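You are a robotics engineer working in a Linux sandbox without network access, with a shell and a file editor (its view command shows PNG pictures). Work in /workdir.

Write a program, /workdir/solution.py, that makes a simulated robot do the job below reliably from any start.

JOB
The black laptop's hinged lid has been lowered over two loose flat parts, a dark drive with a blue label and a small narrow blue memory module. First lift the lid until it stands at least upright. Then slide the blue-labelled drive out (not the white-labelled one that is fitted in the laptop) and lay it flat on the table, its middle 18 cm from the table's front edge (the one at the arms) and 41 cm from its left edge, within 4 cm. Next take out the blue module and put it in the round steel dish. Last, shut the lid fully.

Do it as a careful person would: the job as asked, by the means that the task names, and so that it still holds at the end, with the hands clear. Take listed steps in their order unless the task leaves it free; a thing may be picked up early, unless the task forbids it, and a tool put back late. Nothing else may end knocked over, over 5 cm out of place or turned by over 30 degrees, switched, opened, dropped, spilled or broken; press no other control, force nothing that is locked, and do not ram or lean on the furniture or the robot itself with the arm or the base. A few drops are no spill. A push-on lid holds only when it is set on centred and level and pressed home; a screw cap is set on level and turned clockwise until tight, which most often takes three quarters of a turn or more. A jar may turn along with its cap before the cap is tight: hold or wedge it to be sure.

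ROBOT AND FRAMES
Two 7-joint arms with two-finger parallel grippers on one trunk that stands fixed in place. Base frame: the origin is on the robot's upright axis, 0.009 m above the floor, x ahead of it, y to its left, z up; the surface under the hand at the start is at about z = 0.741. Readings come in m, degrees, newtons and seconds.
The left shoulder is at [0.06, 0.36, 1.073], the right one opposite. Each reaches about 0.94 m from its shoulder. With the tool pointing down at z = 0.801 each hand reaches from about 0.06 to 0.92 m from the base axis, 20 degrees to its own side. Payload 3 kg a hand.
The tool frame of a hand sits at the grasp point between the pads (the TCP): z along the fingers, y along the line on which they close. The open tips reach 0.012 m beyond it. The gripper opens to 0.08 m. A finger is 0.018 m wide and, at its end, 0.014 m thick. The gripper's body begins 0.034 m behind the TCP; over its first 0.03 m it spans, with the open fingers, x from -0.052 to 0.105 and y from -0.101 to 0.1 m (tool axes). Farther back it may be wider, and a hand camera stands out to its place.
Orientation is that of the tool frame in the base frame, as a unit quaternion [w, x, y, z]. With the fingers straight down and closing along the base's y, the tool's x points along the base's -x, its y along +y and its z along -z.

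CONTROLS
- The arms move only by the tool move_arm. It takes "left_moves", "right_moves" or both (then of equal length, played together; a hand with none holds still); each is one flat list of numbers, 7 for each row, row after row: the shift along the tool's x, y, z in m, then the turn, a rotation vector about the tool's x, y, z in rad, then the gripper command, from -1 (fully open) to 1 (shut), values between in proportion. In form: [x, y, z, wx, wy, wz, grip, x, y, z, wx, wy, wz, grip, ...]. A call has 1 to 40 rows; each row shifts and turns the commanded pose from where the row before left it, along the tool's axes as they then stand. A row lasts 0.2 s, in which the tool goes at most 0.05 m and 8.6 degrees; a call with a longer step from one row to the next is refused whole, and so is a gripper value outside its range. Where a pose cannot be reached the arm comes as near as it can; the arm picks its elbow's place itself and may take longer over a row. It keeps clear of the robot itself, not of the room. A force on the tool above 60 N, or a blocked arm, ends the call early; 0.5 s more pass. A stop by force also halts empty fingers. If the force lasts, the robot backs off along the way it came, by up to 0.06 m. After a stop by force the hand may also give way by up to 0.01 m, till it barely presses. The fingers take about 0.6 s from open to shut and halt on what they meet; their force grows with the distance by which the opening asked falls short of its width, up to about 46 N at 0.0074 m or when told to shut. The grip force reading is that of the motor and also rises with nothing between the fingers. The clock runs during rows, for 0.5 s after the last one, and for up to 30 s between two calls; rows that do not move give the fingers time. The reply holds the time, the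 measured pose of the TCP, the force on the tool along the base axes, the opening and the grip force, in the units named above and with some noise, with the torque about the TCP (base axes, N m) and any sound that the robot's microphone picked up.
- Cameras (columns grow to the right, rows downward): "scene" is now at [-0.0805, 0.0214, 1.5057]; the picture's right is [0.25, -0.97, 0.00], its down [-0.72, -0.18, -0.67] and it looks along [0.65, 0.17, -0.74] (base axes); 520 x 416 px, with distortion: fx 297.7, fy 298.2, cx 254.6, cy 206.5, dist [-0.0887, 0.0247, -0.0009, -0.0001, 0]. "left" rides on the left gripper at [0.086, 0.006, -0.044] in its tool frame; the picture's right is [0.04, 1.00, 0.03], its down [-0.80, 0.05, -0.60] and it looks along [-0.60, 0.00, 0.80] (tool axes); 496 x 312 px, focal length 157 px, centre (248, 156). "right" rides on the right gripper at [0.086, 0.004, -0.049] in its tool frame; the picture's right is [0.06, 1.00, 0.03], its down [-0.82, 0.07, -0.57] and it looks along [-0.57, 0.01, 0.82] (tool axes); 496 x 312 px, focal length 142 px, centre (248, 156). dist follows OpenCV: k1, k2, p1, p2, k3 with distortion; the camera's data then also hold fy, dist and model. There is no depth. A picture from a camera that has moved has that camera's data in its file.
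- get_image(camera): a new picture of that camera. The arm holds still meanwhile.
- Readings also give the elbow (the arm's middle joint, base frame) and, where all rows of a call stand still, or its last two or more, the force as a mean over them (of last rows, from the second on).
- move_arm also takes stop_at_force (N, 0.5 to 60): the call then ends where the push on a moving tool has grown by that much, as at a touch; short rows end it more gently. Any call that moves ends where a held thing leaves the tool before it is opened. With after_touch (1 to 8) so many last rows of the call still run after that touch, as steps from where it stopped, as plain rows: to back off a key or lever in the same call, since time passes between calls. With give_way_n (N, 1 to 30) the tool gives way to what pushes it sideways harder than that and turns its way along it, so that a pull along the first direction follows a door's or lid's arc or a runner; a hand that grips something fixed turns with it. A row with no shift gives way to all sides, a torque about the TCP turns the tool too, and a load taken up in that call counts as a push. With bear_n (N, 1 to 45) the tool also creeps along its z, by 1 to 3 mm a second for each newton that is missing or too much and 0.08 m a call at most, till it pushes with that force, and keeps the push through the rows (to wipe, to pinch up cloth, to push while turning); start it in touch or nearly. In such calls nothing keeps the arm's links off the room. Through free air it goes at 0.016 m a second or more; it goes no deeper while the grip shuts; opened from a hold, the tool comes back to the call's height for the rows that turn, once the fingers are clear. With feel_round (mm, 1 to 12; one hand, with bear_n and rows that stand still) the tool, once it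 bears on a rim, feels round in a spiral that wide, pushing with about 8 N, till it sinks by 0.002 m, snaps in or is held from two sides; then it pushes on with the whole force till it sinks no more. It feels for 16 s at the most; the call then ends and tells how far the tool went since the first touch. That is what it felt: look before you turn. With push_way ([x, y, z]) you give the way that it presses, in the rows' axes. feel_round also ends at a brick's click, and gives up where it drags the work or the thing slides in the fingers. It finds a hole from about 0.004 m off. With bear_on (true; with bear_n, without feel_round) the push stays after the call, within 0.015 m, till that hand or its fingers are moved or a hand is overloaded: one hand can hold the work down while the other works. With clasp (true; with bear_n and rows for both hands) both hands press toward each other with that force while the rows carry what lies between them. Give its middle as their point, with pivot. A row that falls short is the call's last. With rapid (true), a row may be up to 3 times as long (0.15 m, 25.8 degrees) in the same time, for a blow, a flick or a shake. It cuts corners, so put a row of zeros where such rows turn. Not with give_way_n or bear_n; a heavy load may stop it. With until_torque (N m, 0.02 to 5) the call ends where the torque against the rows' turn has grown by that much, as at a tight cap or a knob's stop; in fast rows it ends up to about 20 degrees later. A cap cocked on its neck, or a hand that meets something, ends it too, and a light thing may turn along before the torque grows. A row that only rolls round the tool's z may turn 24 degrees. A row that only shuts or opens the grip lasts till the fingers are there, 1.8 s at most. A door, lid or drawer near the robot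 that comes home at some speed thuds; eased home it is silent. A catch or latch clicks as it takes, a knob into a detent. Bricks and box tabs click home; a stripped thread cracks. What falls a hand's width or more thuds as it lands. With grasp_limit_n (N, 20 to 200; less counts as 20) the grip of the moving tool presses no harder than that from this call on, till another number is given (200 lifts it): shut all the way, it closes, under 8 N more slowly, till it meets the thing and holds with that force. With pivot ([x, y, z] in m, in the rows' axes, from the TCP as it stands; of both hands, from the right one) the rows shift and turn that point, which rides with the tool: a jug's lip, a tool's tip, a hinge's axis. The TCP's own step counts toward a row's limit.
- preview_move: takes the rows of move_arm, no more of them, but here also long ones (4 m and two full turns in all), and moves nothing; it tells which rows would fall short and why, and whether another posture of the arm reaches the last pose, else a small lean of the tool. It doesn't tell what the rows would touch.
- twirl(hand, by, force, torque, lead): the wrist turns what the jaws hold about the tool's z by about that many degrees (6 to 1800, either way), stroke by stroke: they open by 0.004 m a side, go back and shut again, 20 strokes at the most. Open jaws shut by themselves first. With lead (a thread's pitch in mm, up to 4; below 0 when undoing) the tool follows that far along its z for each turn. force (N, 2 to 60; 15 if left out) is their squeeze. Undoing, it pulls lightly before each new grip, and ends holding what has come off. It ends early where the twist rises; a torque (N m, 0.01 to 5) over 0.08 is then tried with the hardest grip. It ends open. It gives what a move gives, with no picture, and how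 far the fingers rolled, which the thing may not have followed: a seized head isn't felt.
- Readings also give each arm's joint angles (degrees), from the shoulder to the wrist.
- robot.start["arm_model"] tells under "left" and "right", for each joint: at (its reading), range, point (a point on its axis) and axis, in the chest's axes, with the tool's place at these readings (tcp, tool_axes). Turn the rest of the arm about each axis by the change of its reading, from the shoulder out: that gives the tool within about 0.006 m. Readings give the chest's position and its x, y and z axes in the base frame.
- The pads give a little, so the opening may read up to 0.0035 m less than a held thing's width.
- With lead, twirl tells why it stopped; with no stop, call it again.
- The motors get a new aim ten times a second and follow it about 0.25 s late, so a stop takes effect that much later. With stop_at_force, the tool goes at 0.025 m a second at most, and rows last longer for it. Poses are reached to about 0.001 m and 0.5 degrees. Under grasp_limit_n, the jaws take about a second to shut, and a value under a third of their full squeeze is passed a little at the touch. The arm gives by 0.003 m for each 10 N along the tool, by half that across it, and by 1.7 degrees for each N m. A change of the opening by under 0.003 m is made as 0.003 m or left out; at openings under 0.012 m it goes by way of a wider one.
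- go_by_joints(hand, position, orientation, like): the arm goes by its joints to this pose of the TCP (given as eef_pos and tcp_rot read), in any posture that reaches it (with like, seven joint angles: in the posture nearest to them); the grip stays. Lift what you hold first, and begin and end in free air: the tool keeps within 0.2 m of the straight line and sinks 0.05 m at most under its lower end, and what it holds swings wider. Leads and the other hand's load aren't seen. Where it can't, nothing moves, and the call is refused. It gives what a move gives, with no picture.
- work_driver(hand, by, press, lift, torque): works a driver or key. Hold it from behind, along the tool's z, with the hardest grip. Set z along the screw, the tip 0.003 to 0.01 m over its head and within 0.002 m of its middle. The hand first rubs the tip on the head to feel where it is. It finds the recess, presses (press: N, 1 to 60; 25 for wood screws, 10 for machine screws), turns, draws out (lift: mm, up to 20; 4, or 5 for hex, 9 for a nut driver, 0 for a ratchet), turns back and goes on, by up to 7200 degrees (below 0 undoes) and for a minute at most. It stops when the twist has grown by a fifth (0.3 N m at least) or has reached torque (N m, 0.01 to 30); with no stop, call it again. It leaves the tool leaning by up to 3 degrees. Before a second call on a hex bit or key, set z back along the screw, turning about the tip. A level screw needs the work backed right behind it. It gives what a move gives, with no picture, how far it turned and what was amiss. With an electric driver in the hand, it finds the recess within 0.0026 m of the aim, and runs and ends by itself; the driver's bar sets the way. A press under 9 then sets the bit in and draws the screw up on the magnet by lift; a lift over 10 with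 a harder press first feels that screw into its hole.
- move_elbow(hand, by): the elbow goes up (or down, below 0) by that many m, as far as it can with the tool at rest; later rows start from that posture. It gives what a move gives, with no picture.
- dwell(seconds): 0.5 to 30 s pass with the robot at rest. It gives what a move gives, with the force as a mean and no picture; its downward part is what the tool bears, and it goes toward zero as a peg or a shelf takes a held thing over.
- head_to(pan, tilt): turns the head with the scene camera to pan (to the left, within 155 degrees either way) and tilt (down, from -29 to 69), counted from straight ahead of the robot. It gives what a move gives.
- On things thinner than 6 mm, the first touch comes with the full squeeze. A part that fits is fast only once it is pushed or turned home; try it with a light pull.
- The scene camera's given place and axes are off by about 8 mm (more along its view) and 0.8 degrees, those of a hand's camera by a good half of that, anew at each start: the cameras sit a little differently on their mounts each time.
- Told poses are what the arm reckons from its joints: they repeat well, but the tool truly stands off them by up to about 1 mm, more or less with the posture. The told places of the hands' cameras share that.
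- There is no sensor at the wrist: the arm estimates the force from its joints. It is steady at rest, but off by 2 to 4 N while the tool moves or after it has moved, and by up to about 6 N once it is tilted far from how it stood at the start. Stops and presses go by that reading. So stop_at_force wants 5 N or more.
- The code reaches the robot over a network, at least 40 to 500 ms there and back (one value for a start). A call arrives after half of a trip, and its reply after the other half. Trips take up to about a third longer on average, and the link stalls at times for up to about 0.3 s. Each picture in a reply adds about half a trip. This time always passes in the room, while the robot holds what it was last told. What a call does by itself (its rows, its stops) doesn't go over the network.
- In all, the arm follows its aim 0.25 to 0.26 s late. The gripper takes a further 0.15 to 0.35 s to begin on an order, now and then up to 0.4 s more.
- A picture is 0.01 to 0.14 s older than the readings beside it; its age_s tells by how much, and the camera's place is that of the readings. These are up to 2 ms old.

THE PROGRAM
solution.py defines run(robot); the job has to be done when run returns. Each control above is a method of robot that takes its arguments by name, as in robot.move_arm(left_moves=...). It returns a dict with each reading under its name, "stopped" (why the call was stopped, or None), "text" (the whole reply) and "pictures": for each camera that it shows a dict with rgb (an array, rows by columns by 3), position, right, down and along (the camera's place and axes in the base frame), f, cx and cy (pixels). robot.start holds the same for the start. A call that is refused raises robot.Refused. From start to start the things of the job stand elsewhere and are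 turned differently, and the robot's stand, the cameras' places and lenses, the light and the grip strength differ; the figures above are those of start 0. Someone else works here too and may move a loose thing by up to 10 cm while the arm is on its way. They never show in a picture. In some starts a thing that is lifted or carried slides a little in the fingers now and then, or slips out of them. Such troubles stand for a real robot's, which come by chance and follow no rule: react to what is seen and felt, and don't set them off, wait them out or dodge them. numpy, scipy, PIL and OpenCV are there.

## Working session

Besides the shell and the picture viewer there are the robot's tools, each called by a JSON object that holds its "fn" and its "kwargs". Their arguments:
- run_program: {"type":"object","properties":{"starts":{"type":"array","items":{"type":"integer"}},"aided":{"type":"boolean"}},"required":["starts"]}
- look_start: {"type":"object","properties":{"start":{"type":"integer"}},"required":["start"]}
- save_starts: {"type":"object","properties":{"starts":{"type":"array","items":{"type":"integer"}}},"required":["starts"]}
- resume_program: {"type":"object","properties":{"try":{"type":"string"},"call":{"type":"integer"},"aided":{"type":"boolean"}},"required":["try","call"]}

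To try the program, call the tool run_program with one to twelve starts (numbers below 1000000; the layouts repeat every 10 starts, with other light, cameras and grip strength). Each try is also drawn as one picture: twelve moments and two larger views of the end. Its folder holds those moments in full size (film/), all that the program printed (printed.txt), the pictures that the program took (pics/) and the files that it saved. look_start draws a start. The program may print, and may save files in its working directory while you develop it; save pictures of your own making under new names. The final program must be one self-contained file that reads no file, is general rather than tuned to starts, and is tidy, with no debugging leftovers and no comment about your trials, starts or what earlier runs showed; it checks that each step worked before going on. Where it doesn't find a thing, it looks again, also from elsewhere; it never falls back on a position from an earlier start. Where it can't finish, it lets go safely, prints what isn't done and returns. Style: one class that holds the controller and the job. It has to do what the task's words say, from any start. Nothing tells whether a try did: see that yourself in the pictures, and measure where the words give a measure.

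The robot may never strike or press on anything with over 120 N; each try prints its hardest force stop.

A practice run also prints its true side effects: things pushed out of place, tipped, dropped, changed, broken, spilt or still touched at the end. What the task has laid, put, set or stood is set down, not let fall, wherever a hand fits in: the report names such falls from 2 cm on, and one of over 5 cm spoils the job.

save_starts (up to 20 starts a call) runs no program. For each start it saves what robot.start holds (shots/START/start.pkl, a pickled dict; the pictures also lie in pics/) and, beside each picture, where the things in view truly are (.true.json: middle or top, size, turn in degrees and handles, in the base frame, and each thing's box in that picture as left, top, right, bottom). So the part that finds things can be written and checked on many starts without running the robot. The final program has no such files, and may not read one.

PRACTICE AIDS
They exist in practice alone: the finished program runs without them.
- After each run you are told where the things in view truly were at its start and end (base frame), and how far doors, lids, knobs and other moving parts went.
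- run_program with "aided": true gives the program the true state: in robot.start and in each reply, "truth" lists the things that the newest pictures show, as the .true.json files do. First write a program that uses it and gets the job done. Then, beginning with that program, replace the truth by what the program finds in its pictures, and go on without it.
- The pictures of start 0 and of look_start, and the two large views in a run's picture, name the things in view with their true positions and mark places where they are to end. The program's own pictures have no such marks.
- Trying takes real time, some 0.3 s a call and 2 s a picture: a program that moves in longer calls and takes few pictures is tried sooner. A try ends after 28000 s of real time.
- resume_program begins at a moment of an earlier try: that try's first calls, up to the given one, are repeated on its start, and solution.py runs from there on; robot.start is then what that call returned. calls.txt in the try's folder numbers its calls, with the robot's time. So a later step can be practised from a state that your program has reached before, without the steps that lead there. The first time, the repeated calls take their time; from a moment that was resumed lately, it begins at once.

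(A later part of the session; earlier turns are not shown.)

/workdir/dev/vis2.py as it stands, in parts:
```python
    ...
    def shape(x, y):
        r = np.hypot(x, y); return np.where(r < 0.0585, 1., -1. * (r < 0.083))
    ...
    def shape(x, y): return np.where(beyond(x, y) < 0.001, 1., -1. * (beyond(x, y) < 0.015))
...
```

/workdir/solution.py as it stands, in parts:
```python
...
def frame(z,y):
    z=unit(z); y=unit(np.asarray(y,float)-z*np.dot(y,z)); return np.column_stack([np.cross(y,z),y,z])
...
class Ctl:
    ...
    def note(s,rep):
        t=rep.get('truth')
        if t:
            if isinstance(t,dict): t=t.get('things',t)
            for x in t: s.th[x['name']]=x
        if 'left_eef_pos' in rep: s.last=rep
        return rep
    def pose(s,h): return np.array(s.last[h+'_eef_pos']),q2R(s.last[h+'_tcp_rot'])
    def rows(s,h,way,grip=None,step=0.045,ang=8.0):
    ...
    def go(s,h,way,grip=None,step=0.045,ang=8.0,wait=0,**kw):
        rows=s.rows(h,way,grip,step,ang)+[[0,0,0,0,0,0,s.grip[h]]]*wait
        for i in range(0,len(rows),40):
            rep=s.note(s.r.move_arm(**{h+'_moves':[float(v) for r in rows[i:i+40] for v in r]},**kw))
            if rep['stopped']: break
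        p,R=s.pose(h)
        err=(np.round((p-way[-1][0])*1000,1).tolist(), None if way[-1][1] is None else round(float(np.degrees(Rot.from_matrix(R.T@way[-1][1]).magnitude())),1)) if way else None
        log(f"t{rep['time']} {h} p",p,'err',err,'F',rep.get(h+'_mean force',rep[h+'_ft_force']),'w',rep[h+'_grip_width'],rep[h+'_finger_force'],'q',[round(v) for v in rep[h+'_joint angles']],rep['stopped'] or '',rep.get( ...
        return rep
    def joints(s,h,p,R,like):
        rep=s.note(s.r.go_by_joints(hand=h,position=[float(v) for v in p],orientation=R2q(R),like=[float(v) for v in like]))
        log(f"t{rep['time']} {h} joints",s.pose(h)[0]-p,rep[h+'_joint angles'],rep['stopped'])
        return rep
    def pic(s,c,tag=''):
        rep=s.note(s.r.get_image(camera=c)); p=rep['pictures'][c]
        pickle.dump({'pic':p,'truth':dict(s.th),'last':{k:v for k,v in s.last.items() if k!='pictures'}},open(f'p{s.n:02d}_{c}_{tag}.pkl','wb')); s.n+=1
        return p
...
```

```bash
cd /workdir; cat > dev/main.py <<'E'
"""Open the laptop, take out the loose drive and the blue memory module, and shut the lid again.

The laptop is light and its hinge can be stiff, so one hand pins the base while the other works the
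lid. Things are found by fitting their shapes to the pictures; heights are found by touch.
Lengths are in m and angles in degrees, all in the robot's base frame.
"""
from types import SimpleNamespace

import cv2
import numpy as np
from scipy import ndimage
from scipy.optimize import least_squares
from scipy.spatial.transform import Rotation

UP = np.array([0.0, 0.0, 1.0])

# The robot.
SIDE = {"left": 1, "right": -1}
SHOULDER = {hand: np.array([0.06, 0.36 * side, 1.073]) for hand, side in SIDE.items()}
TIP = 0.012                                         # from the TCP to the finger tips
OPEN = 0.08
USUAL_POSTURE = [15, 25, 0, 110, -20, 35, -45]
CAMERA_UP_POSTURE = [20, 20, 15, 125, -110, 45, -35]
ROUGH_TABLE_HEIGHT = 0.741                          # used until the table has been touched

# The things. Outlines are boxes: from and to along [away from the hinge, left, thickness].
HINGE_HEIGHT = 0.017
BASE_DEPTH, RIM_HEIGHT = 0.1984, 0.014
LID_LENGTH, LID_THICKNESS, HALF_WIDTH = 0.195, 0.0062, 0.150
BASE_BOX = np.array([[0.0, -HALF_WIDTH, 0.002], [BASE_DEPTH, HALF_WIDTH, RIM_HEIGHT]])
LID_BOX = np.array([[0.002, -HALF_WIDTH, 0.0], [LID_LENGTH, HALF_WIDTH, LID_THICKNESS]])
DISH_RADIUS, DISH_HEIGHT, DISH_FLOOR = 0.058, 0.022, 0.004
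# blue: size of the blue area; seat: height of what the part lies on in the laptop;
# lowest: how far down the finger tips may go there without taking hold of what is fitted below.
DRIVE = SimpleNamespace(name="drive", blue=(0.080, 0.060), width=0.070, thickness=0.007,
                        seat=0.010, lowest=0.0112, opening=OPEN, squeeze=40, within=0.02)
MODULE = SimpleNamespace(name="module", blue=(0.068, 0.022), width=0.022, thickness=0.002,
                         seat=0.007, lowest=0.0, opening=0.036, squeeze=25, within=0.018)

# The job.
DRIVE_FROM_FRONT, DRIVE_FROM_LEFT = 0.18, 0.41
HALF_OPEN, WIDE_OPEN = 65, 103
ROOM_FOR_HAND = 55                                  # from this lid angle on a hand can stand on the rim
PIN_FORCE = 40


# ---------------------------------------------------------------- geometry

def unit(vector):
    return vector / np.linalg.norm(vector)


def between(first, second, angle):
    """The direction that lies `angle` from `first` toward `second`, which is square to it."""
    return first * np.cos(np.radians(angle)) + second * np.sin(np.radians(angle))


def heading(angle):
    return np.array([np.cos(np.radians(angle)), np.sin(np.radians(angle)), 0.0])


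def apart(first, second):
    """The distance between two places, seen from above."""
    return np.hypot(first[0] - second[0], first[1] - second[1])


def tool_axes(fingers, closing):
    return np.column_stack([np.cross(closing, fingers), closing, fingers])


def pointing_down(yaw, lean=0):
    """Tool axes with the camera looking toward `yaw` and the fingers leaning that way."""
    return tool_axes(between(-UP, heading(yaw), lean), heading(yaw + 90))


def level_grid(centre, span, cell):
    steps = np.arange(-span, span, cell)
    x, y = np.meshgrid(steps, steps)
    return centre + np.stack([x, y, 0 * x], -1)


def enclosing_rectangle(points):
    """Middle, (length, width) and yaw of the smallest rectangle round level points."""
    middle, size, yaw = cv2.minAreaRect((1000 * points[:, :2]).astype(np.float32))
    return np.array(middle) / 1000, np.sort(size)[::-1] / 1000, yaw + 90 * (size[1] > size[0])


# ---------------------------------------------------------------- pictures

def make_view(picture):
    """A white-balanced picture with its camera and its colour classes."""
    rgb = cv2.GaussianBlur(np.asarray(picture["rgb"], np.float32), (0, 0), 0.6) + 1
    pale = rgb[np.ptp(rgb, axis=2) < 0.3 * rgb.max(axis=2)]
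    white = np.median(pale[pale.sum(1) >= np.percentile(pale.sum(1), 90)], axis=0)
    r, g, b = (rgb * white.mean() / white).transpose(2, 0, 1)
    redness = (r - g) / (r + g + 30)
    return SimpleNamespace(
        r=r, g=g, b=b, white=white.mean(), redness=redness,
        wood=(redness > 0.11) & (r - b > 0.2 * (r + b + 30)),
        blue=(b - g > 0.06 * (b + g + 30)) & (b - r > 0.16 * (b + r + 30)),
        place=np.array(picture["position"]),
        axes=np.array([picture["right"], picture["down"], picture["along"]]),
        focal=np.array([picture["f"], picture.get("fy", picture["f"])]),
        centre=np.array([picture["cx"], picture["cy"]]) - 0.5,
        lens=picture.get("dist", np.zeros(5)))


def remounted(view, tool, error):
    """The view with its camera shifted (m) and turned (rad) by `error`, given in the tool's axes."""
    turn = Rotation.from_rotvec(tool @ error[3:]).as_matrix()
    return SimpleNamespace(**{**vars(view), "place": view.place + tool @ error[:3], "axes": view.axes @ turn.T})


def project(view, points):
    local = (points - view.place) @ view.axes.T
    depth = np.maximum(local[..., 2], 1e-4)
    x, y = local[..., 0] / depth, local[..., 1] / depth
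    k1, k2, p1, p2, k3 = view.lens
    rr = np.minimum(x * x + y * y, 2.5)
    radial = 1 + rr * (k1 + rr * (k2 + rr * k3))
    bent = [x * radial + 2 * p1 * x * y + p2 * (rr + 2 * x * x), y * radial + 2 * p2 * x * y + p1 * (rr + 2 * y * y)]
    return np.stack(bent, -1) * view.focal + view.centre


def sample(image, pixels):
    pixels = np.clip(pixels, -100, 10000).astype(np.float32)
    return cv2.remap(np.asarray(image, np.float32), pixels, None, cv2.INTER_LINEAR)


def project_edges(view, points, along, outward):
    """Pixels of points on edges, their outward normals in the picture, and which are in view."""
    pixels = project(view, points)
    tangents = project(view, points + 1e-4 * along) - pixels
    normals = tangents[:, ::-1] * [1, -1] / (np.linalg.norm(tangents, axis=1, keepdims=True) + 1e-12)
    normals *= np.sign((normals * (project(view, points + 1e-4 * outward) - pixels)).sum(1, keepdims=True))
    return pixels, normals, ((pixels > 3) & (pixels < np.array(view.r.shape[::-1]) - 4)).all(1)


def fit_outline(outline, guess, spread, contrast, inside, outside, reaches):
    """Adjust parameters until outline(parameters) lies on the picture's edges.

    An edge is where `contrast` rises from class `inside` to class `outside`; it is sought within each of
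    `reaches` (pixels) in turn. Returns the parameters, the points that lie on an edge and those in view.
    """
    change = np.zeros(len(guess))
    for reach in reaches:
        pixels, normals, visible = outline(guess + change * spread)
        offsets = np.arange(-reach - 3, reach + 3.1, 0.25)
        across = pixels[:, None] + offsets[:, None] * normals[:, None]
        rise = ndimage.gaussian_filter1d(sample(contrast, across), 4, order=1, mode="nearest")[:, 12:-12]
        rise *= (sample(inside, across)[:, :-24] > 0.5) & (sample(outside, across)[:, 24:] > 0.5)
        offset = offsets[12 + rise.argmax(1)]
        found = visible & (rise.max(1) > 0.5) & (np.abs(offset) < reach)
        edges = pixels + offset[:, None] * normals

        def misses(trial):
            return ((outline(guess + trial * spread)[0] - edges) * normals).sum(1)

        def cost(trial):
            miss = misses(trial)[found] / max(0.6, reach / 5)
            return np.r_[2 * np.sign(miss) * np.sqrt(np.log1p(miss ** 2)), trial]

        change = least_squares(cost, change, max_nfev=15).x
    return guess + change * spread, found & (np.abs(misses(change)) < 1.5), visible


def best_match(marks, grid, template, yaws):
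    """Score, place and yaw at which template(along, across) best matches marks on a level grid."""
    cell = grid[0, 1, 0] - grid[0, 0, 0]
    steps = cell * np.arange(-round(0.085 / cell), round(0.085 / cell) + 1)
    x, y = np.meshgrid(steps, steps)
    matches = []
    for yaw in yaws:
        kernel = template(between(x, y, yaw), between(y, -x, yaw))
        scores = cv2.filter2D(marks, -1, kernel / kernel[kernel > 0].sum(), borderType=cv2.BORDER_CONSTANT)
        matches.append((scores.max(), grid.reshape(-1, 3)[scores.argmax()], yaw))
    return max(matches, key=lambda match: match[0])


# ---------------------------------------------------------------- finding things (None: not found)

def find_mount_error(view, position, tool):
    """How a hand camera sits off its told place, from the open finger tips seen against the table."""
    edges = [[[0.009, side * y, 0.0097], [0, 1, 0], [0, 0, 1]]
             for side in (-1, 1) for y in np.linspace(0.042, 0.051, 10)]
    edges += [[[0.009, side * 0.0538, z], [0, 0, 1], [0, side, 0]]
              for side in (-1, 1) for z in np.linspace(-0.002, 0.007, 10)]
    points, along, outward = np.array(edges).transpose(1, 0, 2) @ tool.T
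    error, on_edge, _ = fit_outline(
        lambda error: project_edges(remounted(view, tool, error), position + points, along, outward),
        np.zeros(6), np.repeat([0.004, 0.006], 3), view.r - view.b, ~view.wood, view.wood, (26, 16, 8, 3))
    return error if on_edge.reshape(4, -1).sum(1).min() >= 6 else None


def table_top(view):
    """The table's pixels, told strictly from a brownish floor."""
    return view.redness > 0.7 * np.percentile(view.redness, 95)


def find_table_roughly(view, height):
    """x, y and yaw of the table's front left corner."""
    grid = level_grid(np.array([0.65, 0.1, height]), 0.6, 0.004)
    top = ndimage.binary_opening(sample(table_top(view), project(view, grid)) > 0.5, iterations=3)
    labels, count = ndimage.label(top)
    if count == 0:
        return None
    points = grid[labels == 1 + np.bincount(labels.ravel())[1:].argmax()]
    yaw = (enclosing_rectangle(points)[2] + 45) % 90 - 45
    deep, left = heading(yaw), heading(yaw + 90)
    return np.r_[((points @ deep).min() * deep + (points @ left).max() * left)[:2], yaw]


def fit_table(view, guess, height):
    """The table's front left corner, from its two edges seen from above."""
    steps = np.linspace(0.05, 0.5, 30)[:, None]

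    def outline(corner):
        deep, left = np.tile(heading(corner[2]), (30, 1)), np.tile(heading(corner[2] + 90), (30, 1))
        points = np.r_[corner[:2], height] + np.r_[-steps * left, steps * deep]
        return project_edges(view, points, np.r_[left, deep], np.r_[-deep, left])

    top = table_top(view)
    corner, on_edge, _ = fit_outline(outline, guess, np.array([0.05, 0.05, 5]), view.g - view.r, top, ~top, (40, 12, 4))
    return corner if on_edge.reshape(2, -1).sum(1).min() >= 12 else None


def find_bare_spot(view, near):
    """A place on the table with room round it for the open fingers."""
    grid = level_grid(near, 0.25, 0.005)
    bare = ndimage.binary_closing(sample(table_top(view), project(view, grid)) > 0.5)
    room = np.minimum(0.005 * ndimage.distance_transform_edt(bare), 0.14)
    return grid.reshape(-1, 3)[(room - 0.2 * np.linalg.norm(grid - near, axis=2)).argmax()]


# Points on the long edges of a unit box, the edges' directions, and the normals of the faces beside them.
BOX_EDGES = np.array(
    [[[u, a, b], [1, 0, 0], [0, 2 * a - 1, 0], [0, 0, 2 * b - 1]]
     for u in np.linspace(0.08, 0.92, 16) for a in (0, 1) for b in (0, 1)]
    + [[[a, u, b], [0, 1, 0], [2 * a - 1, 0, 0], [0, 0, 2 * b - 1]]
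       for u in np.linspace(0.05, 0.95, 24) for a in (0, 1) for b in (0, 1)]).transpose(1, 0, 2)


def laptop_outline(view, laptop, height):
    """The silhouette of a laptop given as x and y of the hinge's middle, yaw and lid angle."""
    foot, front, left = np.r_[laptop[:2], height], -heading(laptop[2]), heading(laptop[2] + 90)
    lid_axes = np.array([between(front, UP, laptop[3]), left, between(front, UP, laptop[3] + 90)])
    base, lid = (foot, np.array([front, left, UP]), BASE_BOX), (foot + HINGE_HEIGHT * UP, lid_axes, LID_BOX)
    shares, along, face, next_face = BOX_EDGES
    pieces = []
    for (origin, axes, box), (other_origin, other_axes, other_box) in ((base, lid), (lid, base)):
        points = origin + (box[0] + shares * (box[1] - box[0])) @ axes
        rays = points - view.place
        pixels, normals, visible = project_edges(view, points, along @ axes, (face + next_face) @ axes)
        on_contour = (rays * (face @ axes)).sum(1) * (rays * (next_face @ axes)).sum(1) < 0
        walls = other_box + [[-0.004], [0.004]] - other_axes @ (view.place - other_origin)
        crossings = walls[:, None] / (rays @ other_axes.T + 1e-12)
        past_other = crossings.min(0).max(1) > crossings.max(0).min(1)
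        pieces.append((pixels, normals, visible & on_contour & past_other))
    return [np.concatenate(piece) for piece in zip(*pieces)]


def fit_laptop(view, guess, height, lid_spread):
    """The laptop near a guess, and the share of its outline that lies on edges in the picture."""
    laptop, on_edge, visible = fit_outline(
        lambda laptop: laptop_outline(view, laptop, height), guess, np.array([0.02, 0.02, 8, lid_spread]),
        view.r - 0.7 * view.b, ~view.wood & (view.r < 0.75 * view.white), view.wood | (view.r > 0.6 * view.white),
        (14, 6, 3))
    return laptop, on_edge.sum() / max(visible.sum(), 60)


def search_laptop(view, around, height, span, turn, lid_angles):
    """The laptop anywhere within `span` and `turn` of x, y and yaw in `around`."""
    dark = np.float32(~view.wood & (view.g < 0.5 * view.white))

    def likeness(laptop):
        pixels, normals, visible = laptop_outline(view, laptop, height)
        if visible.sum() < 40:
            return 0
        margin = 0.02 * view.focal[0] / np.linalg.norm(np.r_[laptop[:2], height] - view.place)
        pixels, outward = pixels[visible], margin * normals[visible]
        inner, core, outer = sample(dark, np.stack([pixels - outward, (pixels + pixels.mean(0)) / 2, pixels + outward]))
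        return (inner * (1 - outer)).mean() + 0.5 * core.mean()

    shifts = np.arange(-span, span + 0.01, 0.03)
    guesses = [np.r_[around[:3] + [x, y, yaw], lid]
               for x in shifts for y in shifts for yaw in range(-turn, turn + 1, 15) for lid in lid_angles]
    fits = [fit_laptop(view, guess, height, 10) for guess in sorted(guesses, key=likeness)[-6:]]
    laptop, share = max(fits, key=lambda fit: fit[1])
    return laptop if share > 0.55 else None


def find_dish(view, around, span):
    """The dish's middle; `around` lies at the height of its rim."""
    def template(x, y):
        return np.where(np.hypot(x, y) < DISH_RADIUS, 1.0, -1.0 * (np.hypot(x, y) < 1.42 * DISH_RADIUS))

    grid = level_grid(around, span, 0.002)
    steel = np.where(view.wood, -1.0, view.r > 0.22 * view.white)
    score, middle, _ = best_match(sample(steel, project(view, grid)), grid, template, [0])
    return middle if score > 1.05 else None


def find_part(view, part, around, span):
    """Middle and yaw of a part's blue area; `around` lies at the height of its top."""
    def beyond(along, across):
        return np.maximum(np.abs(along) - part.blue[0] / 2, np.abs(across) - part.blue[1] / 2)

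    def template(along, across):
        outside = beyond(along, across)
        return (outside < 0.001) - 2.5 * ((outside > 0.005) & (outside < 0.018))

    grid = level_grid(around, span, 0.002)
    score, middle, yaw = best_match(sample(view.blue, project(view, grid)), grid, template, range(0, 180, 5))
    grid = level_grid(middle, 0.07, 0.0005)
    near = beyond((grid - middle) @ heading(yaw), (grid - middle) @ heading(yaw + 90)) < 0.009
    points = grid[near & ndimage.binary_opening(sample(view.blue, project(view, grid)) > 0.5, iterations=2)]
    if score < 0.06 or len(points) < 20:
        return None
    centre, size, yaw = enclosing_rectangle(points)
    if np.any(size / part.blue < 0.75) or np.any(size / part.blue > 1.45):
        return None
    return np.r_[centre, around[2]], yaw


class LaptopJob:
    """The controller and the job. A step that cannot be done raises RuntimeError."""

    def __init__(self, robot):
        self.robot = robot
        self.readings = robot.start
        self.opening = {hand: OPEN for hand in SIDE}
        self.mount_error = {}
        self.table = ROUGH_TABLE_HEIGHT
        self.laptop = None                          # x and y of the hinge's middle, yaw, lid angle
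        self.dish = None
        self.drive_goal = None
        self.seen_at = {}
        self.carrying = None                        # the hand that holds a part

    # ------------------------------------------------------------ controller

    def pose(self, hand):
        w, x, y, z = self.readings[hand + "_tcp_rot"]
        return np.array(self.readings[hand + "_eef_pos"]), Rotation.from_quat([x, y, z, w]).as_matrix()

    def tip_height(self, hand):
        return self.pose(hand)[0][2] - TIP - self.table

    def above(self, place, height):
        return np.array([place[0], place[1], self.table + height])

    def rows(self, hand, poses, step=0.045, turn_step=8):
        """Rows of move_arm that lead the hand in straight lines through (position, axes) poses."""
        position, axes = self.pose(hand)
        rows = []
        for target, target_axes in poses:
            shift, turn = target - position, Rotation.from_matrix(axes.T @ target_axes).as_rotvec()
            count = 1 + int(max(np.linalg.norm(shift) / step, np.degrees(np.linalg.norm(turn)) / turn_step))
            for _ in range(count):
                rows.append([*(axes.T @ shift / count), *(turn / count), 1 - 2 * self.opening[hand] / OPEN])
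                axes = axes @ Rotation.from_rotvec(turn / count).as_matrix()
            position = target
        return np.array(rows)

    def play(self, hand, rows, **options):
        """Run rows; returns why they were stopped, or None."""
        for first in range(0, len(rows), 40):
            moves = {hand + "_moves": rows[first:first + 40].ravel().tolist()}
            self.readings = self.robot.move_arm(**moves, **options)
            if self.readings["stopped"]:
                return self.readings["stopped"]
        return None

    def move(self, hand, *poses, step=0.045, **options):
        return self.play(hand, self.rows(hand, poses, step), **options)

    def shift(self, hand, by, step=0.02, **options):
        position, axes = self.pose(hand)
        return self.move(hand, (position + by, axes), step=step, **options)

    def stand(self, hand, count, **options):
        return self.play(hand, np.tile([0, 0, 0, 0, 0, 0, 1 - 2 * self.opening[hand] / OPEN], (count, 1)), **options)

    def travel(self, hand, *poses, step=0.045):
        """Move through free air and make sure of having arrived."""
        stopped = self.move(hand, *poses, step=step)
        if not stopped and np.linalg.norm(self.pose(hand)[0] - poses[-1][0]) > 0.003:
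            stopped = self.move(hand, poses[-1], step=0.02)
        if stopped or np.linalg.norm(self.pose(hand)[0] - poses[-1][0]) > 0.02:
            raise RuntimeError(f"the {hand} hand did not get where it had to ({stopped or 'out of reach'})")

    def change_posture(self, hand, pose, posture):
        x, y, z, w = Rotation.from_matrix(pose[1]).as_quat().tolist()
        self.readings = self.robot.go_by_joints(
            hand=hand, position=pose[0].tolist(), orientation=[w, x, y, z], like=posture)
        if self.readings["stopped"]:
            raise RuntimeError(f"the {hand} arm was stopped ({self.readings['stopped']})")

    def touch_down(self, hand, lowest, force=6):
        """Lower the finger tips slowly, to the height `lowest` at most; tells whether they met something.

        The force reading wanders, so a stop counts only if the next one comes at the same height.
        """
        last_stop = np.inf
        for _ in range(6):
            if not self.shift(hand, (lowest - self.tip_height(hand)) * UP, step=0.0012, stop_at_force=force):
                return self.tip_height(hand) > last_stop - 0.001
            if self.tip_height(hand) > last_stop - 0.001:
                break
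            last_stop = self.tip_height(hand)
        return True

    def grip(self, hand, opening, **options):
        self.opening[hand] = opening
        self.stand(hand, 4, **options)

    def rest_pose(self, hand):
        return self.above([0.42, 0.40 * SIDE[hand]], 0.33), pointing_down(0)

    def rest(self, hand):
        """Rise, and go to the hand's own side, out of the other's way and the scene camera's view."""
        position, axes = self.pose(hand)
        if np.linalg.norm(position - self.rest_pose(hand)[0]) > 0.02:
            self.opening[hand] = OPEN
            risen = np.r_[position[0] - 0.03, position[1], max(position[2], self.table + 0.15)]
            self.travel(hand, (risen, axes), self.rest_pose(hand))

    def look(self, camera):
        self.readings = self.robot.get_image(camera=camera)
        view = make_view(self.readings["pictures"][camera])
        if camera in self.mount_error:
            view = remounted(view, self.pose(camera)[1], self.mount_error[camera])
        return view

    # ------------------------------------------------------------ getting to know the table

    def survey(self):
        for hand in SIDE:
            self.rest(hand)
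        view, corner = self.look_over_table()
        spot = find_bare_spot(view, self.on_table(corner, DRIVE_FROM_FRONT, DRIVE_FROM_LEFT))
        self.feel_table("right", spot)
        self.calibrate_camera("right", spot)
        self.rest("right")
        self.calibrate_camera("left", spot)
        self.measure_table_edges("left", corner)

    def on_table(self, corner, from_front, from_left, height=0.0):
        return self.above(corner, height) + from_front * heading(corner[2]) - from_left * heading(corner[2] + 90)

    def look_over_table(self):
        """Rough places of laptop and dish; returns the view and the table's corner."""
        for pan, tilt in ((8, 50), (18, 42), (-4, 46)):
            self.readings = self.robot.head_to(pan=pan, tilt=tilt)
            view = self.look("scene")
            corner = find_table_roughly(view, self.table)
            if corner is None:
                continue
            around = np.r_[self.on_table(corner, 0.5, 0.38)[:2], corner[2]]
            self.laptop = search_laptop(view, around, self.table, 0.27, 45, [15])
            self.dish = find_dish(view, self.on_table(corner, 0.35, 0.35, DISH_HEIGHT), 0.4)
            if self.laptop is not None and self.dish is not None:
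                return view, corner
        raise RuntimeError("the table, the laptop and the dish were not all found")

    def feel_table(self, hand, spot):
        down = pointing_down(0)
        self.travel(hand, (self.above(spot, 0.15), down), (self.above(spot, 0.035 + TIP), down))
        if not self.touch_down(hand, -0.03):
            raise RuntimeError("the table was not felt")
        self.table += self.tip_height(hand)

    def calibrate_camera(self, hand, spot):
        self.travel(hand, (self.above(spot, 0.1), pointing_down(0)))
        for height, yaw in ((0.05, 0), (0.07, 20), (0.045, -20), (0.09, 0)):
            self.travel(hand, (self.above(spot, height), pointing_down(yaw)))
            error = find_mount_error(self.look(hand), *self.pose(hand))
            if error is not None:
                self.mount_error[hand] = error
                return
        raise RuntimeError(f"the {hand} camera did not make out its fingers")

    def measure_table_edges(self, hand, guess):
        for from_front, from_left, height in ((0.17, 0.18, 0.3), (0.14, 0.12, 0.36), (0.2, 0.25, 0.36)):
            self.travel(hand, (self.on_table(guess, from_front, from_left, height), pointing_down(guess[2])))
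            view = self.look(hand)
            corner = fit_table(view, guess, self.table)
            if corner is not None:
                self.drive_goal = self.on_table(corner, DRIVE_FROM_FRONT, DRIVE_FROM_LEFT)
                self.see_dish(view)
                return
        raise RuntimeError("the table's edges were not found")

    def see_dish(self, view):
        dish = find_dish(view, self.above(self.dish, DISH_HEIGHT), 0.22)
        if dish is not None:
            self.dish = dish
        return dish is not None

    # ------------------------------------------------------------ the laptop

    def on_laptop(self, from_hinge, to_left, height):
        yaw = self.laptop[2]
        return self.above(self.laptop, height) - from_hinge * heading(yaw) + to_left * heading(yaw + 90)

    def from_hinge(self, place):
        return (self.on_laptop(0, 0, 0) - place) @ heading(self.laptop[2])

    def in_laptop(self, place, margin=0.0):
        aside = (place - self.on_laptop(0, 0, 0)) @ heading(self.laptop[2] + 90)
        return abs(aside) < HALF_WIDTH + margin and 0 < self.from_hinge(place) < BASE_DEPTH + margin

    def near_and_far_hand(self):
        return sorted(SIDE, key=lambda hand: apart(SHOULDER[hand], self.on_laptop(0, 0.1 * SIDE[hand], 0)))

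    def ready_pose(self, hand):
        """Above the front corner on the hand's side: clear of the lid, with the whole laptop in view."""
        return self.on_laptop(0.25, 0.22 * SIDE[hand], 0.265), self.lid_pose(hand, 0, 0, 20, slant=0)[1]

    def lid_pose(self, hand, angle, overlap, lean, slant=24, outside=False, away=0.0):
        """The open hand astride the lid's free edge, with the lid at `angle`.

        The lower finger reaches `overlap` under the edge or, with `outside`, the upper one over it. The hand
        comes in at a slant from its own side, so that it acts close to the hand that pins the base.
        """
        back, left = heading(self.laptop[2]), heading(self.laptop[2] + 90)
        fingers, upper = between(-UP, back, lean), between(-UP, back, lean + 90)
        along_lid = between(-back, UP, angle)
        sign = 1 if outside else -1
        edge = self.on_laptop(0, 0.07 * SIDE[hand], HINGE_HEIGHT) + LID_LENGTH * along_lid
        edge += outside * LID_THICKNESS * between(-back, UP, angle + 90)
        edge_on_pad = sign * (lean + angle - 90) > 0
        tip = edge + overlap * (fingers if edge_on_pad else -along_lid)
        fingers = between(fingers, -SIDE[hand] * left, slant)
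        return tip - (TIP + away) * fingers - sign * OPEN / 2 * upper, tool_axes(fingers, SIDE[hand] * upper)

    def inspect_laptop(self):
        """Measure the laptop's place and lid angle afresh; leaves the near hand ready, the far one at rest."""
        near, far = self.near_and_far_hand()
        self.rest(far)
        for lift in (0.0, 0.05, 0.1):
            position, axes = self.ready_pose(near)
            self.opening[near] = OPEN
            self.travel(near, (position + lift * (UP - heading(self.laptop[2])), axes))
            view = self.look(near)
            laptop = search_laptop(view, self.laptop, self.table, 0.03, 0, range(0, 121, 8))
            if laptop is None:
                laptop = search_laptop(view, self.laptop, self.table, 0.12, 30, range(0, 121, 12))
            if laptop is not None:
                self.laptop = laptop
                return near, far
        raise RuntimeError("the laptop was not found again")

    def confirm_laptop(self, hand):
        """Refine the laptop's place from close by; tells whether it still stands where it was."""
        laptop, share = fit_laptop(self.look(hand), self.laptop, self.table, 0.3)
        if share < 0.25 or apart(laptop, self.laptop) > 0.015 or abs(laptop[2] - self.laptop[2]) > 4:
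            return False
        self.laptop[:3] = laptop[:3]
        return True

    def press_on_rim(self, hand, low, high):
        """Lower the fingers and, if they meet the rim between the two heights, keep them pressed on it."""
        if not self.touch_down(hand, low - 0.006) or not low < self.tip_height(hand) < high:
            return False
        way = self.pose(hand)[1].T @ between(-UP, -heading(self.laptop[2]), 12)
        return not self.stand(hand, 10, bear_n=PIN_FORCE, push_way=way.tolist(), bear_on=True)

    def unpin(self, hand):
        """Take the load off the arm, which has given under it, and lift the fingers clear of the rim."""
        for _ in range(5):
            if self.tip_height(hand) > RIM_HEIGHT + 0.005:
                break
            self.shift(hand, 0.012 * between(UP, heading(self.laptop[2]), 12), step=0.006)
        self.shift(hand, 0.005 * UP - 0.03 * heading(self.laptop[2]))

    def pin_under_lid(self, hand):
        """Reach in under the low lid, camera on top, and hook both open fingers over the front rim."""
        def hook(short, height):
            axes = tool_axes(between(-UP, heading(self.laptop[2]), 55), -heading(self.laptop[2] + 90))
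            return self.on_laptop(0.196 + short, 0.066 * SIDE[hand], RIM_HEIGHT + 0.014 + height), axes

        self.change_posture(hand, hook(0.08, 0.17), CAMERA_UP_POSTURE)
        self.travel(hand, hook(0.05, 0.03))
        if not self.confirm_laptop(hand):
            return False
        self.travel(hand, hook(0.02, 0.012), hook(0, 0.006), step=0.02)
        return self.press_on_rim(hand, RIM_HEIGHT - 0.007, RIM_HEIGHT + 0.003)

    def pin_from_above(self, hand):
        """Stand both open fingers on the front rim."""
        def over_rim(short, height):
            place = self.on_laptop(0.198 + short, 0.055 * SIDE[hand], RIM_HEIGHT + TIP + height)
            return place, pointing_down(self.laptop[2], 8)

        self.travel(hand, over_rim(0.05, 0.11), over_rim(0, 0.04))
        if not self.confirm_laptop(hand):
            return False
        self.travel(hand, over_rim(0, 0.008), step=0.02)
        return self.press_on_rim(hand, RIM_HEIGHT - 0.004, RIM_HEIGHT + 0.005)

    def swing_lid(self, hand, pinning, poses):
        """Lead the lid through poses; should the base get away from the pinning hand, ease it back."""
        pinned_height = self.tip_height(pinning)
        rows = self.rows(hand, poses, step=0.01)
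        for piece in np.array_split(rows, 1 + len(rows) // 8):
            before = self.pose(hand)
            if self.play(hand, piece) or self.tip_height(pinning) < pinned_height - 0.005:
                self.move(hand, before, step=0.005)
                return False
        return True

    def leave_lid(self, hand, outside=False):
        """Take the finger off the lid, draw the hand back along its fingers and go to the ready pose."""
        position, axes = self.pose(hand)
        eased = position + (0.018 if outside else -0.018) * SIDE[hand] * axes[:, 1]
        self.move(hand, (eased, axes), (eased - 0.05 * axes[:, 2], axes), step=0.015)
        self.travel(hand, self.ready_pose(hand))

    def lift_lid(self, near, far):
        """Raise the low lid half way. The finger draws out as it goes, so its drag lifts and does not shove."""
        if self.pin_under_lid(near):
            start = self.laptop[3] - 5
            self.travel(far, self.ready_pose(far), self.lid_pose(far, start, 0.02, 47, away=0.06))
            if not self.move(far, self.lid_pose(far, start, 0.02, 47), stop_at_force=10):
                path = np.linspace([start, 0.02], [HALF_OPEN, 0.012], 12)[1:]
                self.swing_lid(far, near, [self.lid_pose(far, angle, overlap, 47) for angle, overlap in path])
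            self.leave_lid(far)
            self.rest(far)
        self.unpin(near)
        self.shift(near, 0.18 * UP - 0.05 * heading(self.laptop[2]), step=0.04)
        self.change_posture(near, self.ready_pose(near), USUAL_POSTURE)

    def push_lid(self, near, far):
        """Push the half-open lid past upright. The finger slides inward, so its drag holds the hinge down."""
        if self.pin_from_above(far):
            start = self.laptop[3] - 6
            self.travel(near, self.lid_pose(near, start, 0.011, 52, away=0.04))
            path = np.linspace([start, 0.011], [WIDE_OPEN, 0.017], 10)
            self.swing_lid(near, far, [self.lid_pose(near, angle, overlap, 52) for angle, overlap in path])
            self.leave_lid(near)
        self.unpin(far)

    def open_lid(self):
        for tries_left in range(6, -1, -1):
            near, far = self.inspect_laptop()
            if self.laptop[3] > (95 if tries_left > 3 else 91):
                return
            if tries_left and self.laptop[3] < ROOM_FOR_HAND:
                self.lift_lid(near, far)
            elif tries_left:
                self.push_lid(near, far)
        raise RuntimeError(f"the lid stands at only {self.laptop[3]:.0f} degrees")

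    def lower_lid(self, near, far):
        """Draw the lid down and press it home; tells whether it was felt to lie on the base."""
        def on_lid(angle, away=0.0):
            overlap = np.interp(angle, [HALF_OPEN, WIDE_OPEN], [0.018, 0.011])
            lean, slant = np.interp(angle, [15, 60], [5, 40]), np.interp(angle, [15, 60], [0, 24])
            return self.lid_pose(near, angle, overlap, lean, slant, outside=True, away=away)

        angle = self.laptop[3]
        steep = angle > HALF_OPEN + 5
        if steep and not self.pin_from_above(far):
            self.unpin(far)
            return False
        self.travel(near, on_lid(angle + 5, away=0.05))
        self.move(near, on_lid(angle + 5), step=0.012)
        if steep:
            drawn = self.swing_lid(near, far, [on_lid(a) for a in np.linspace(angle, HALF_OPEN - 3, 10)])
            self.unpin(far)
            self.shift(far, 0.08 * (UP + heading(self.laptop[2] + 135 * SIDE[far])), step=0.04)
            self.rest(far)
            if not drawn:
                self.leave_lid(near, outside=True)
                return False
            angle = HALF_OPEN - 8
        self.move(near, *[on_lid(a) for a in np.linspace(angle, min(angle, 5), 12)], step=0.01)
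        shut_height = HINGE_HEIGHT + LID_THICKNESS
        for force in (15, 28, 40):
            self.touch_down(near, shut_height - 0.03, force)
            shut = self.tip_height(near) < shut_height + 0.0015
            if shut:
                break
        self.shift(near, 0.08 * UP)
        return shut

    def shut_lid(self):
        near, far = self.inspect_laptop()
        for _ in range(4):
            felt_shut = self.lower_lid(near, far)
            near, far = self.inspect_laptop()
            if felt_shut and self.laptop[3] < 3:
                return
        raise RuntimeError(f"the lid did not go home; it stands at {self.laptop[3]:.0f} degrees")

    # ------------------------------------------------------------ the loose parts

    def goal(self, part):
        """Where a part is to lie. The drive gives way a little to a dish that stands close to its place."""
        if part is MODULE:
            return self.above(self.dish, 0)
        from_dish = self.drive_goal - self.above(self.dish, 0)
        return self.drive_goal + unit(from_dish) * np.clip(0.13 - np.linalg.norm(from_dish), 0, 0.02)

    def top_of(self, part, place):
        """The middle of the part's top, were it to lie at this place."""
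        seat = part.seat if self.in_laptop(place) else DISH_FLOOR * (apart(place, self.dish) < DISH_RADIUS)
        return self.above(place, seat + part.thickness)

    def hand_for(self, part, place):
        """The hand that best reaches a place and the part's goal; the other one makes way."""
        hand, other = sorted(SIDE, key=lambda h: apart(SHOULDER[h], place) + 0.2 * apart(SHOULDER[h], self.goal(part)))
        self.rest(other)
        return hand

    def clear_of_lid(self, place, height):
        """A point over a place, or far enough in front of it for the hand to turn there."""
        return self.above(place, height) - max(0.0, 0.19 - self.from_hinge(place)) * heading(self.laptop[2])

    def see_part(self, hand, part, around, span):
        view = self.look(hand)
        self.see_dish(view)
        found = find_part(view, part, self.top_of(part, around), span)
        if found is not None and abs(self.top_of(part, found[0])[2] - found[0][2]) > 0.001:
            found = find_part(view, part, self.top_of(part, found[0]), 0.09)
        if found is not None:
            self.seen_at[part.name] = found[0]
        return found

    def seek(self, part):
        """Look for a part where it last was, then over the laptop and over the table; gives place and yaw."""
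        looks = [(self.seen_at[part.name], 0.08)] if part.name in self.seen_at else []
        looks += [(self.on_laptop(0.11, to_left, 0), 0.12) for to_left in (0, 0.07, -0.07)]
        looks += [(self.on_laptop(0.2, 0, 0), 0.08), (self.on_laptop(0.29, 0, 0), 0.15), (self.goal(part), 0.15)]
        for place, height in looks:
            hand = self.hand_for(part, place)
            axes = pointing_down(self.laptop[2])
            self.travel(hand, (self.clear_of_lid(place, 0.15), axes), (self.clear_of_lid(place, height), axes))
            found = self.see_part(hand, part, place, 0.22)
            if found is not None:
                return found
        raise RuntimeError(f"the {part.name} was not found")

    def grasp_pose(self, place, yaw, lean, height):
        """The hand astride a part that lies along `yaw`, with the finger tips at `height`."""
        axes = pointing_down(yaw, lean)
        return self.above(place - TIP * axes[:, 2], height + TIP), axes

    def lean_to_reach(self, hand, place, yaw):
        """The least lean along the part with which the hand reaches it with some reserve."""
        farther = place + 0.006 * unit(self.above(place, 0) - self.above(SHOULDER[hand], 0))
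        for lean in range(0, 26, 5):
            rows = self.rows(hand, [self.grasp_pose(farther, yaw, lean, height) for height in (0.05, 0)], 1, 180)
            if "fall short" not in self.robot.preview_move(**{hand + "_moves": rows.ravel().tolist()})["text"]:
                break
        return lean

    def pick(self, hand, part, place, yaw, along):
        """Hover over the part, aim by the hand camera, and pinch it `along` from its middle."""
        reach = place - SHOULDER[hand]
        easiest = np.degrees(np.arctan2(reach[1], reach[0])) - 15 * SIDE[hand]
        yaw = easiest + (yaw - easiest + 90) % 180 - 90
        self.opening[hand] = part.opening
        self.travel(hand, (self.clear_of_lid(place, 0.11), pointing_down(yaw)))
        lean = self.lean_to_reach(hand, place + along * heading(yaw), yaw)
        self.travel(hand, self.grasp_pose(place, yaw, lean, 0.045))
        found = self.see_part(hand, part, place, 0.16)
        if found is None:
            return False
        turned = (found[1] - yaw + 90) % 180 - 90
        if apart(found[0], place) > 0.015 or abs(turned) > 12:
            return False
        yaw += turned
        place = found[0] + along * heading(yaw)
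        self.travel(hand, self.grasp_pose(place, yaw, lean, 0.026), step=0.01)
        self.touch_down(hand, part.lowest if self.in_laptop(place) else -0.006)
        self.grip(hand, 0.0, grasp_limit_n=part.squeeze)
        if not self.holds(hand, part):
            self.grip(hand, part.opening)
            return False
        self.carrying = hand
        return True

    def holds(self, hand, part):
        return abs(self.readings[hand + "_grip_width"] - part.width) < 0.005

    def carry_through(self, hand, part, *positions):
        """Carry the part level through positions; tells whether it is still in the fingers."""
        axes = self.pose(hand)[1]
        stopped = self.move(hand, *[(position, axes) for position in positions], step=0.015)
        self.seen_at[part.name] = self.pose(hand)[0]
        return not stopped and self.holds(hand, part)

    def carry(self, hand, part):
        """Draw the part out low over the laptop's front rim and bring it over its goal."""
        start = self.pose(hand)[0]
        offset = start - self.seen_at[part.name]
        height = DISH_HEIGHT + 0.011 + TIP
        way_out = [self.above(start, height)]
        if self.in_laptop(start):
            outside = start - (BASE_DEPTH + 0.04 - self.from_hinge(start)) * heading(self.laptop[2])
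            way_out = [self.above(start, RIM_HEIGHT + 0.009 + TIP), self.above(outside, height)]
        if not self.carry_through(hand, part, *way_out, self.above(self.goal(part) + offset, height)):
            return False
        for _ in range(4):
            aim = self.goal(part)
            if not self.see_dish(self.look(hand)) and part is MODULE:
                if not self.carry_through(hand, part, self.pose(hand)[0] - 0.05 * heading(self.laptop[2])):
                    return False
                continue
            if not self.carry_through(hand, part, self.above(self.goal(part) + offset, height)):
                return False
            if apart(aim, self.goal(part)) < 0.015:
                return True
        raise RuntimeError("the dish was not found again")

    def set_down(self, hand, opening):
        self.touch_down(hand, -0.006)
        self.grip(hand, opening)
        self.carrying = None

    def bring(self, part):
        """Bring a part to its goal, taking it up anew wherever it slips, until it is seen to lie there."""
        misses = 0
        for _ in range(12):
            place, yaw = self.seek(part)
            if apart(place, self.goal(part)) < part.within:
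                return
            hand = self.hand_for(part, place)
            if self.pick(hand, part, place, yaw, (0, 0, -0.014, 0.014, -0.024, 0.024)[misses % 6]):
                misses = 0
                if self.carry(hand, part) or self.holds(hand, part):
                    self.set_down(hand, part.opening)
                self.carrying = None
            else:
                misses += 1
            self.shift(hand, (0.07 - self.tip_height(hand)) * UP)
            self.opening[hand] = OPEN
        raise RuntimeError(f"the {part.name} could not be brought to its place")

    def check_parts(self):
        for part in (DRIVE, MODULE):
            self.bring(part)

    # ------------------------------------------------------------ the job

    def let_go(self):
        """From wherever the work has stopped: set down what is held, and draw both hands away."""
        if self.carrying:
            self.set_down(self.carrying, min(OPEN, self.readings[self.carrying + "_grip_width"] + 0.014))
        for hand in sorted(SIDE, key=self.tip_height, reverse=True):
            position, axes = self.pose(hand)
            if apart(position, self.rest_pose(hand)[0]) < 0.02:
                continue
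            if self.laptop is not None and self.in_laptop(position, 0.01) and self.tip_height(hand) < 0.02:
                self.unpin(hand)
            self.shift(hand, -0.08 * axes[:, 2])
            self.shift(hand, (0.28 - self.tip_height(hand)) * UP - 0.05 * heading(0))
            try:
                self.change_posture(hand, self.rest_pose(hand), USUAL_POSTURE)
            except (RuntimeError, self.robot.Refused) as trouble:
                print(f"The {hand} hand stays above the table: {trouble}")

    def run(self):
        steps = [("find the things", self.survey),
                 ("open the lid", self.open_lid),
                 ("lay the drive on the table", lambda: self.bring(DRIVE)),
                 ("put the module in the dish", lambda: self.bring(MODULE)),
                 ("shut the lid", self.shut_lid),
                 ("check that both parts still lie in their places", self.check_parts),
                 ("draw the hands back", lambda: [self.rest(hand) for hand in SIDE])]
        for done, (_, step) in enumerate(steps):
            try:
                step()
            except (RuntimeError, self.robot.Refused) as trouble:
                print(f"Stopped: {trouble}. Not done: {'; '.join(name for name, _ in steps[done:])}.")
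                self.let_go()
                return
        print("Done: the drive lies on the table, the module is in the dish and the lid is shut.")


def run(robot):
    LaptopJob(robot).run()
E
cat > dev/hook.py <<'E'


# ---- development hook (not part of the final program)
import pickle as _pk, time as _tm
np.set_printoptions(precision=4, suppress=True, linewidth=200)
def _log(*a):
    with open('log.txt', 'a') as f: print(*a, file=f)
_TH = {}; _N = [0]
def _truth(rep):
    for x in rep.get('truth') or []: _TH[x['name']] = x
def _lap():
    l = _TH.get('laptop screen lid')
    return None if l is None else np.array([*l['pivot'][:2], np.degrees(np.arctan2(-l['axis'][0], l['axis'][1])), l['now']])
def _wrap(name, after):
    f = getattr(LaptopJob, name)
    def g(self, *a, **k):
        r = f(self, *a, **k); after(self, r, *a, **k); return r
    setattr(LaptopJob, name, g)
def _play(s, r, h, rows, **k):
    R = s.readings; _truth(R)
    extra = [l[:150] for l in R['text'].split('\n') if not l.startswith(('left', 'right', 'time', 'chest', 'head', 'stop', 'truth'))]
    _log(f" t{R['time']} {h[0]} p{s.pose(h)[0]} tip{s.tip_height(h)*1e3:.1f} F{R[h+'_ft_force']} w{R[h+'_grip_width']}", *[x for x in k if x != 'push_way'], ('TOUCH' if 'changed by as' in r else r[:110]) if r else '', extra or '')
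_wrap('play', _play)
def _look(s, v, cam):
    R = s.readings; _truth(R)
    _pk.dump({'pic': R['pictures'][cam], 'truth': dict(_TH), 'last': {k: x for k, x in R.items() if k != 'pictures'}, 'job': {k: x for k, x in vars(s).items() if k not in ('robot', 'readings')}}, open(f'p{_N[0]:02d}_{cam}_x.pkl', 'wb')); _N[0] += 1
_wrap('look', _look)
def _e(s): return '' if _lap() is None else np.round((s.laptop - _lap()) * [1e3, 1e3, 1, 1], 1)
_wrap('inspect_laptop', lambda s, r: _log(f'inspect p{_N[0]-1}', r[0], s.laptop, 'err', _e(s), 'share', round(max(_SH[-6:]), 2)))
_wrap('confirm_laptop', lambda s, r, h: _log(f'confirm p{_N[0]-1}', r, 'err', _e(s), 'share', round(_SH[-1], 2)))
_wrap('survey', lambda s, r: _log('survey', round(s.table, 4), s.drive_goal, s.dish, _TH.get('table front strip', {}).get('top')))
_wrap('see_part', lambda s, r, h, p, *a: _log(f'see p{_N[0]-1}', p.name, r and (r[0], round(r[1], 1)), [_TH.get({'drive': 'solid state drive', 'module': 'blue memory module'}[p.name], {}).get(k) for k in ('centre', 'yaw', 'tilt')], 'dish', s.dish[:2]))
for _n in ('press_on_rim', 'swing_lid', 'lower_lid', 'pick', 'carry', 'lean_to_reach'):
    _wrap(_n, lambda s, r, h, *a, _n=_n: _log(_n, h, r, f'tip{s.tip_height(h)*1e3:.1f}', s.readings[h + '_ft_force'], s.readings[h + '_grip_width']))
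_SH = []; _fl = fit_laptop
def fit_laptop(*a):
    r = _fl(*a); _SH.append(float(r[1])); return r
E
cat dev/main.py dev/hook.py > solution.py; python -c "import solution"; wc dev/main.py
```

```text
  884  5062 43794 dev/main.py
```

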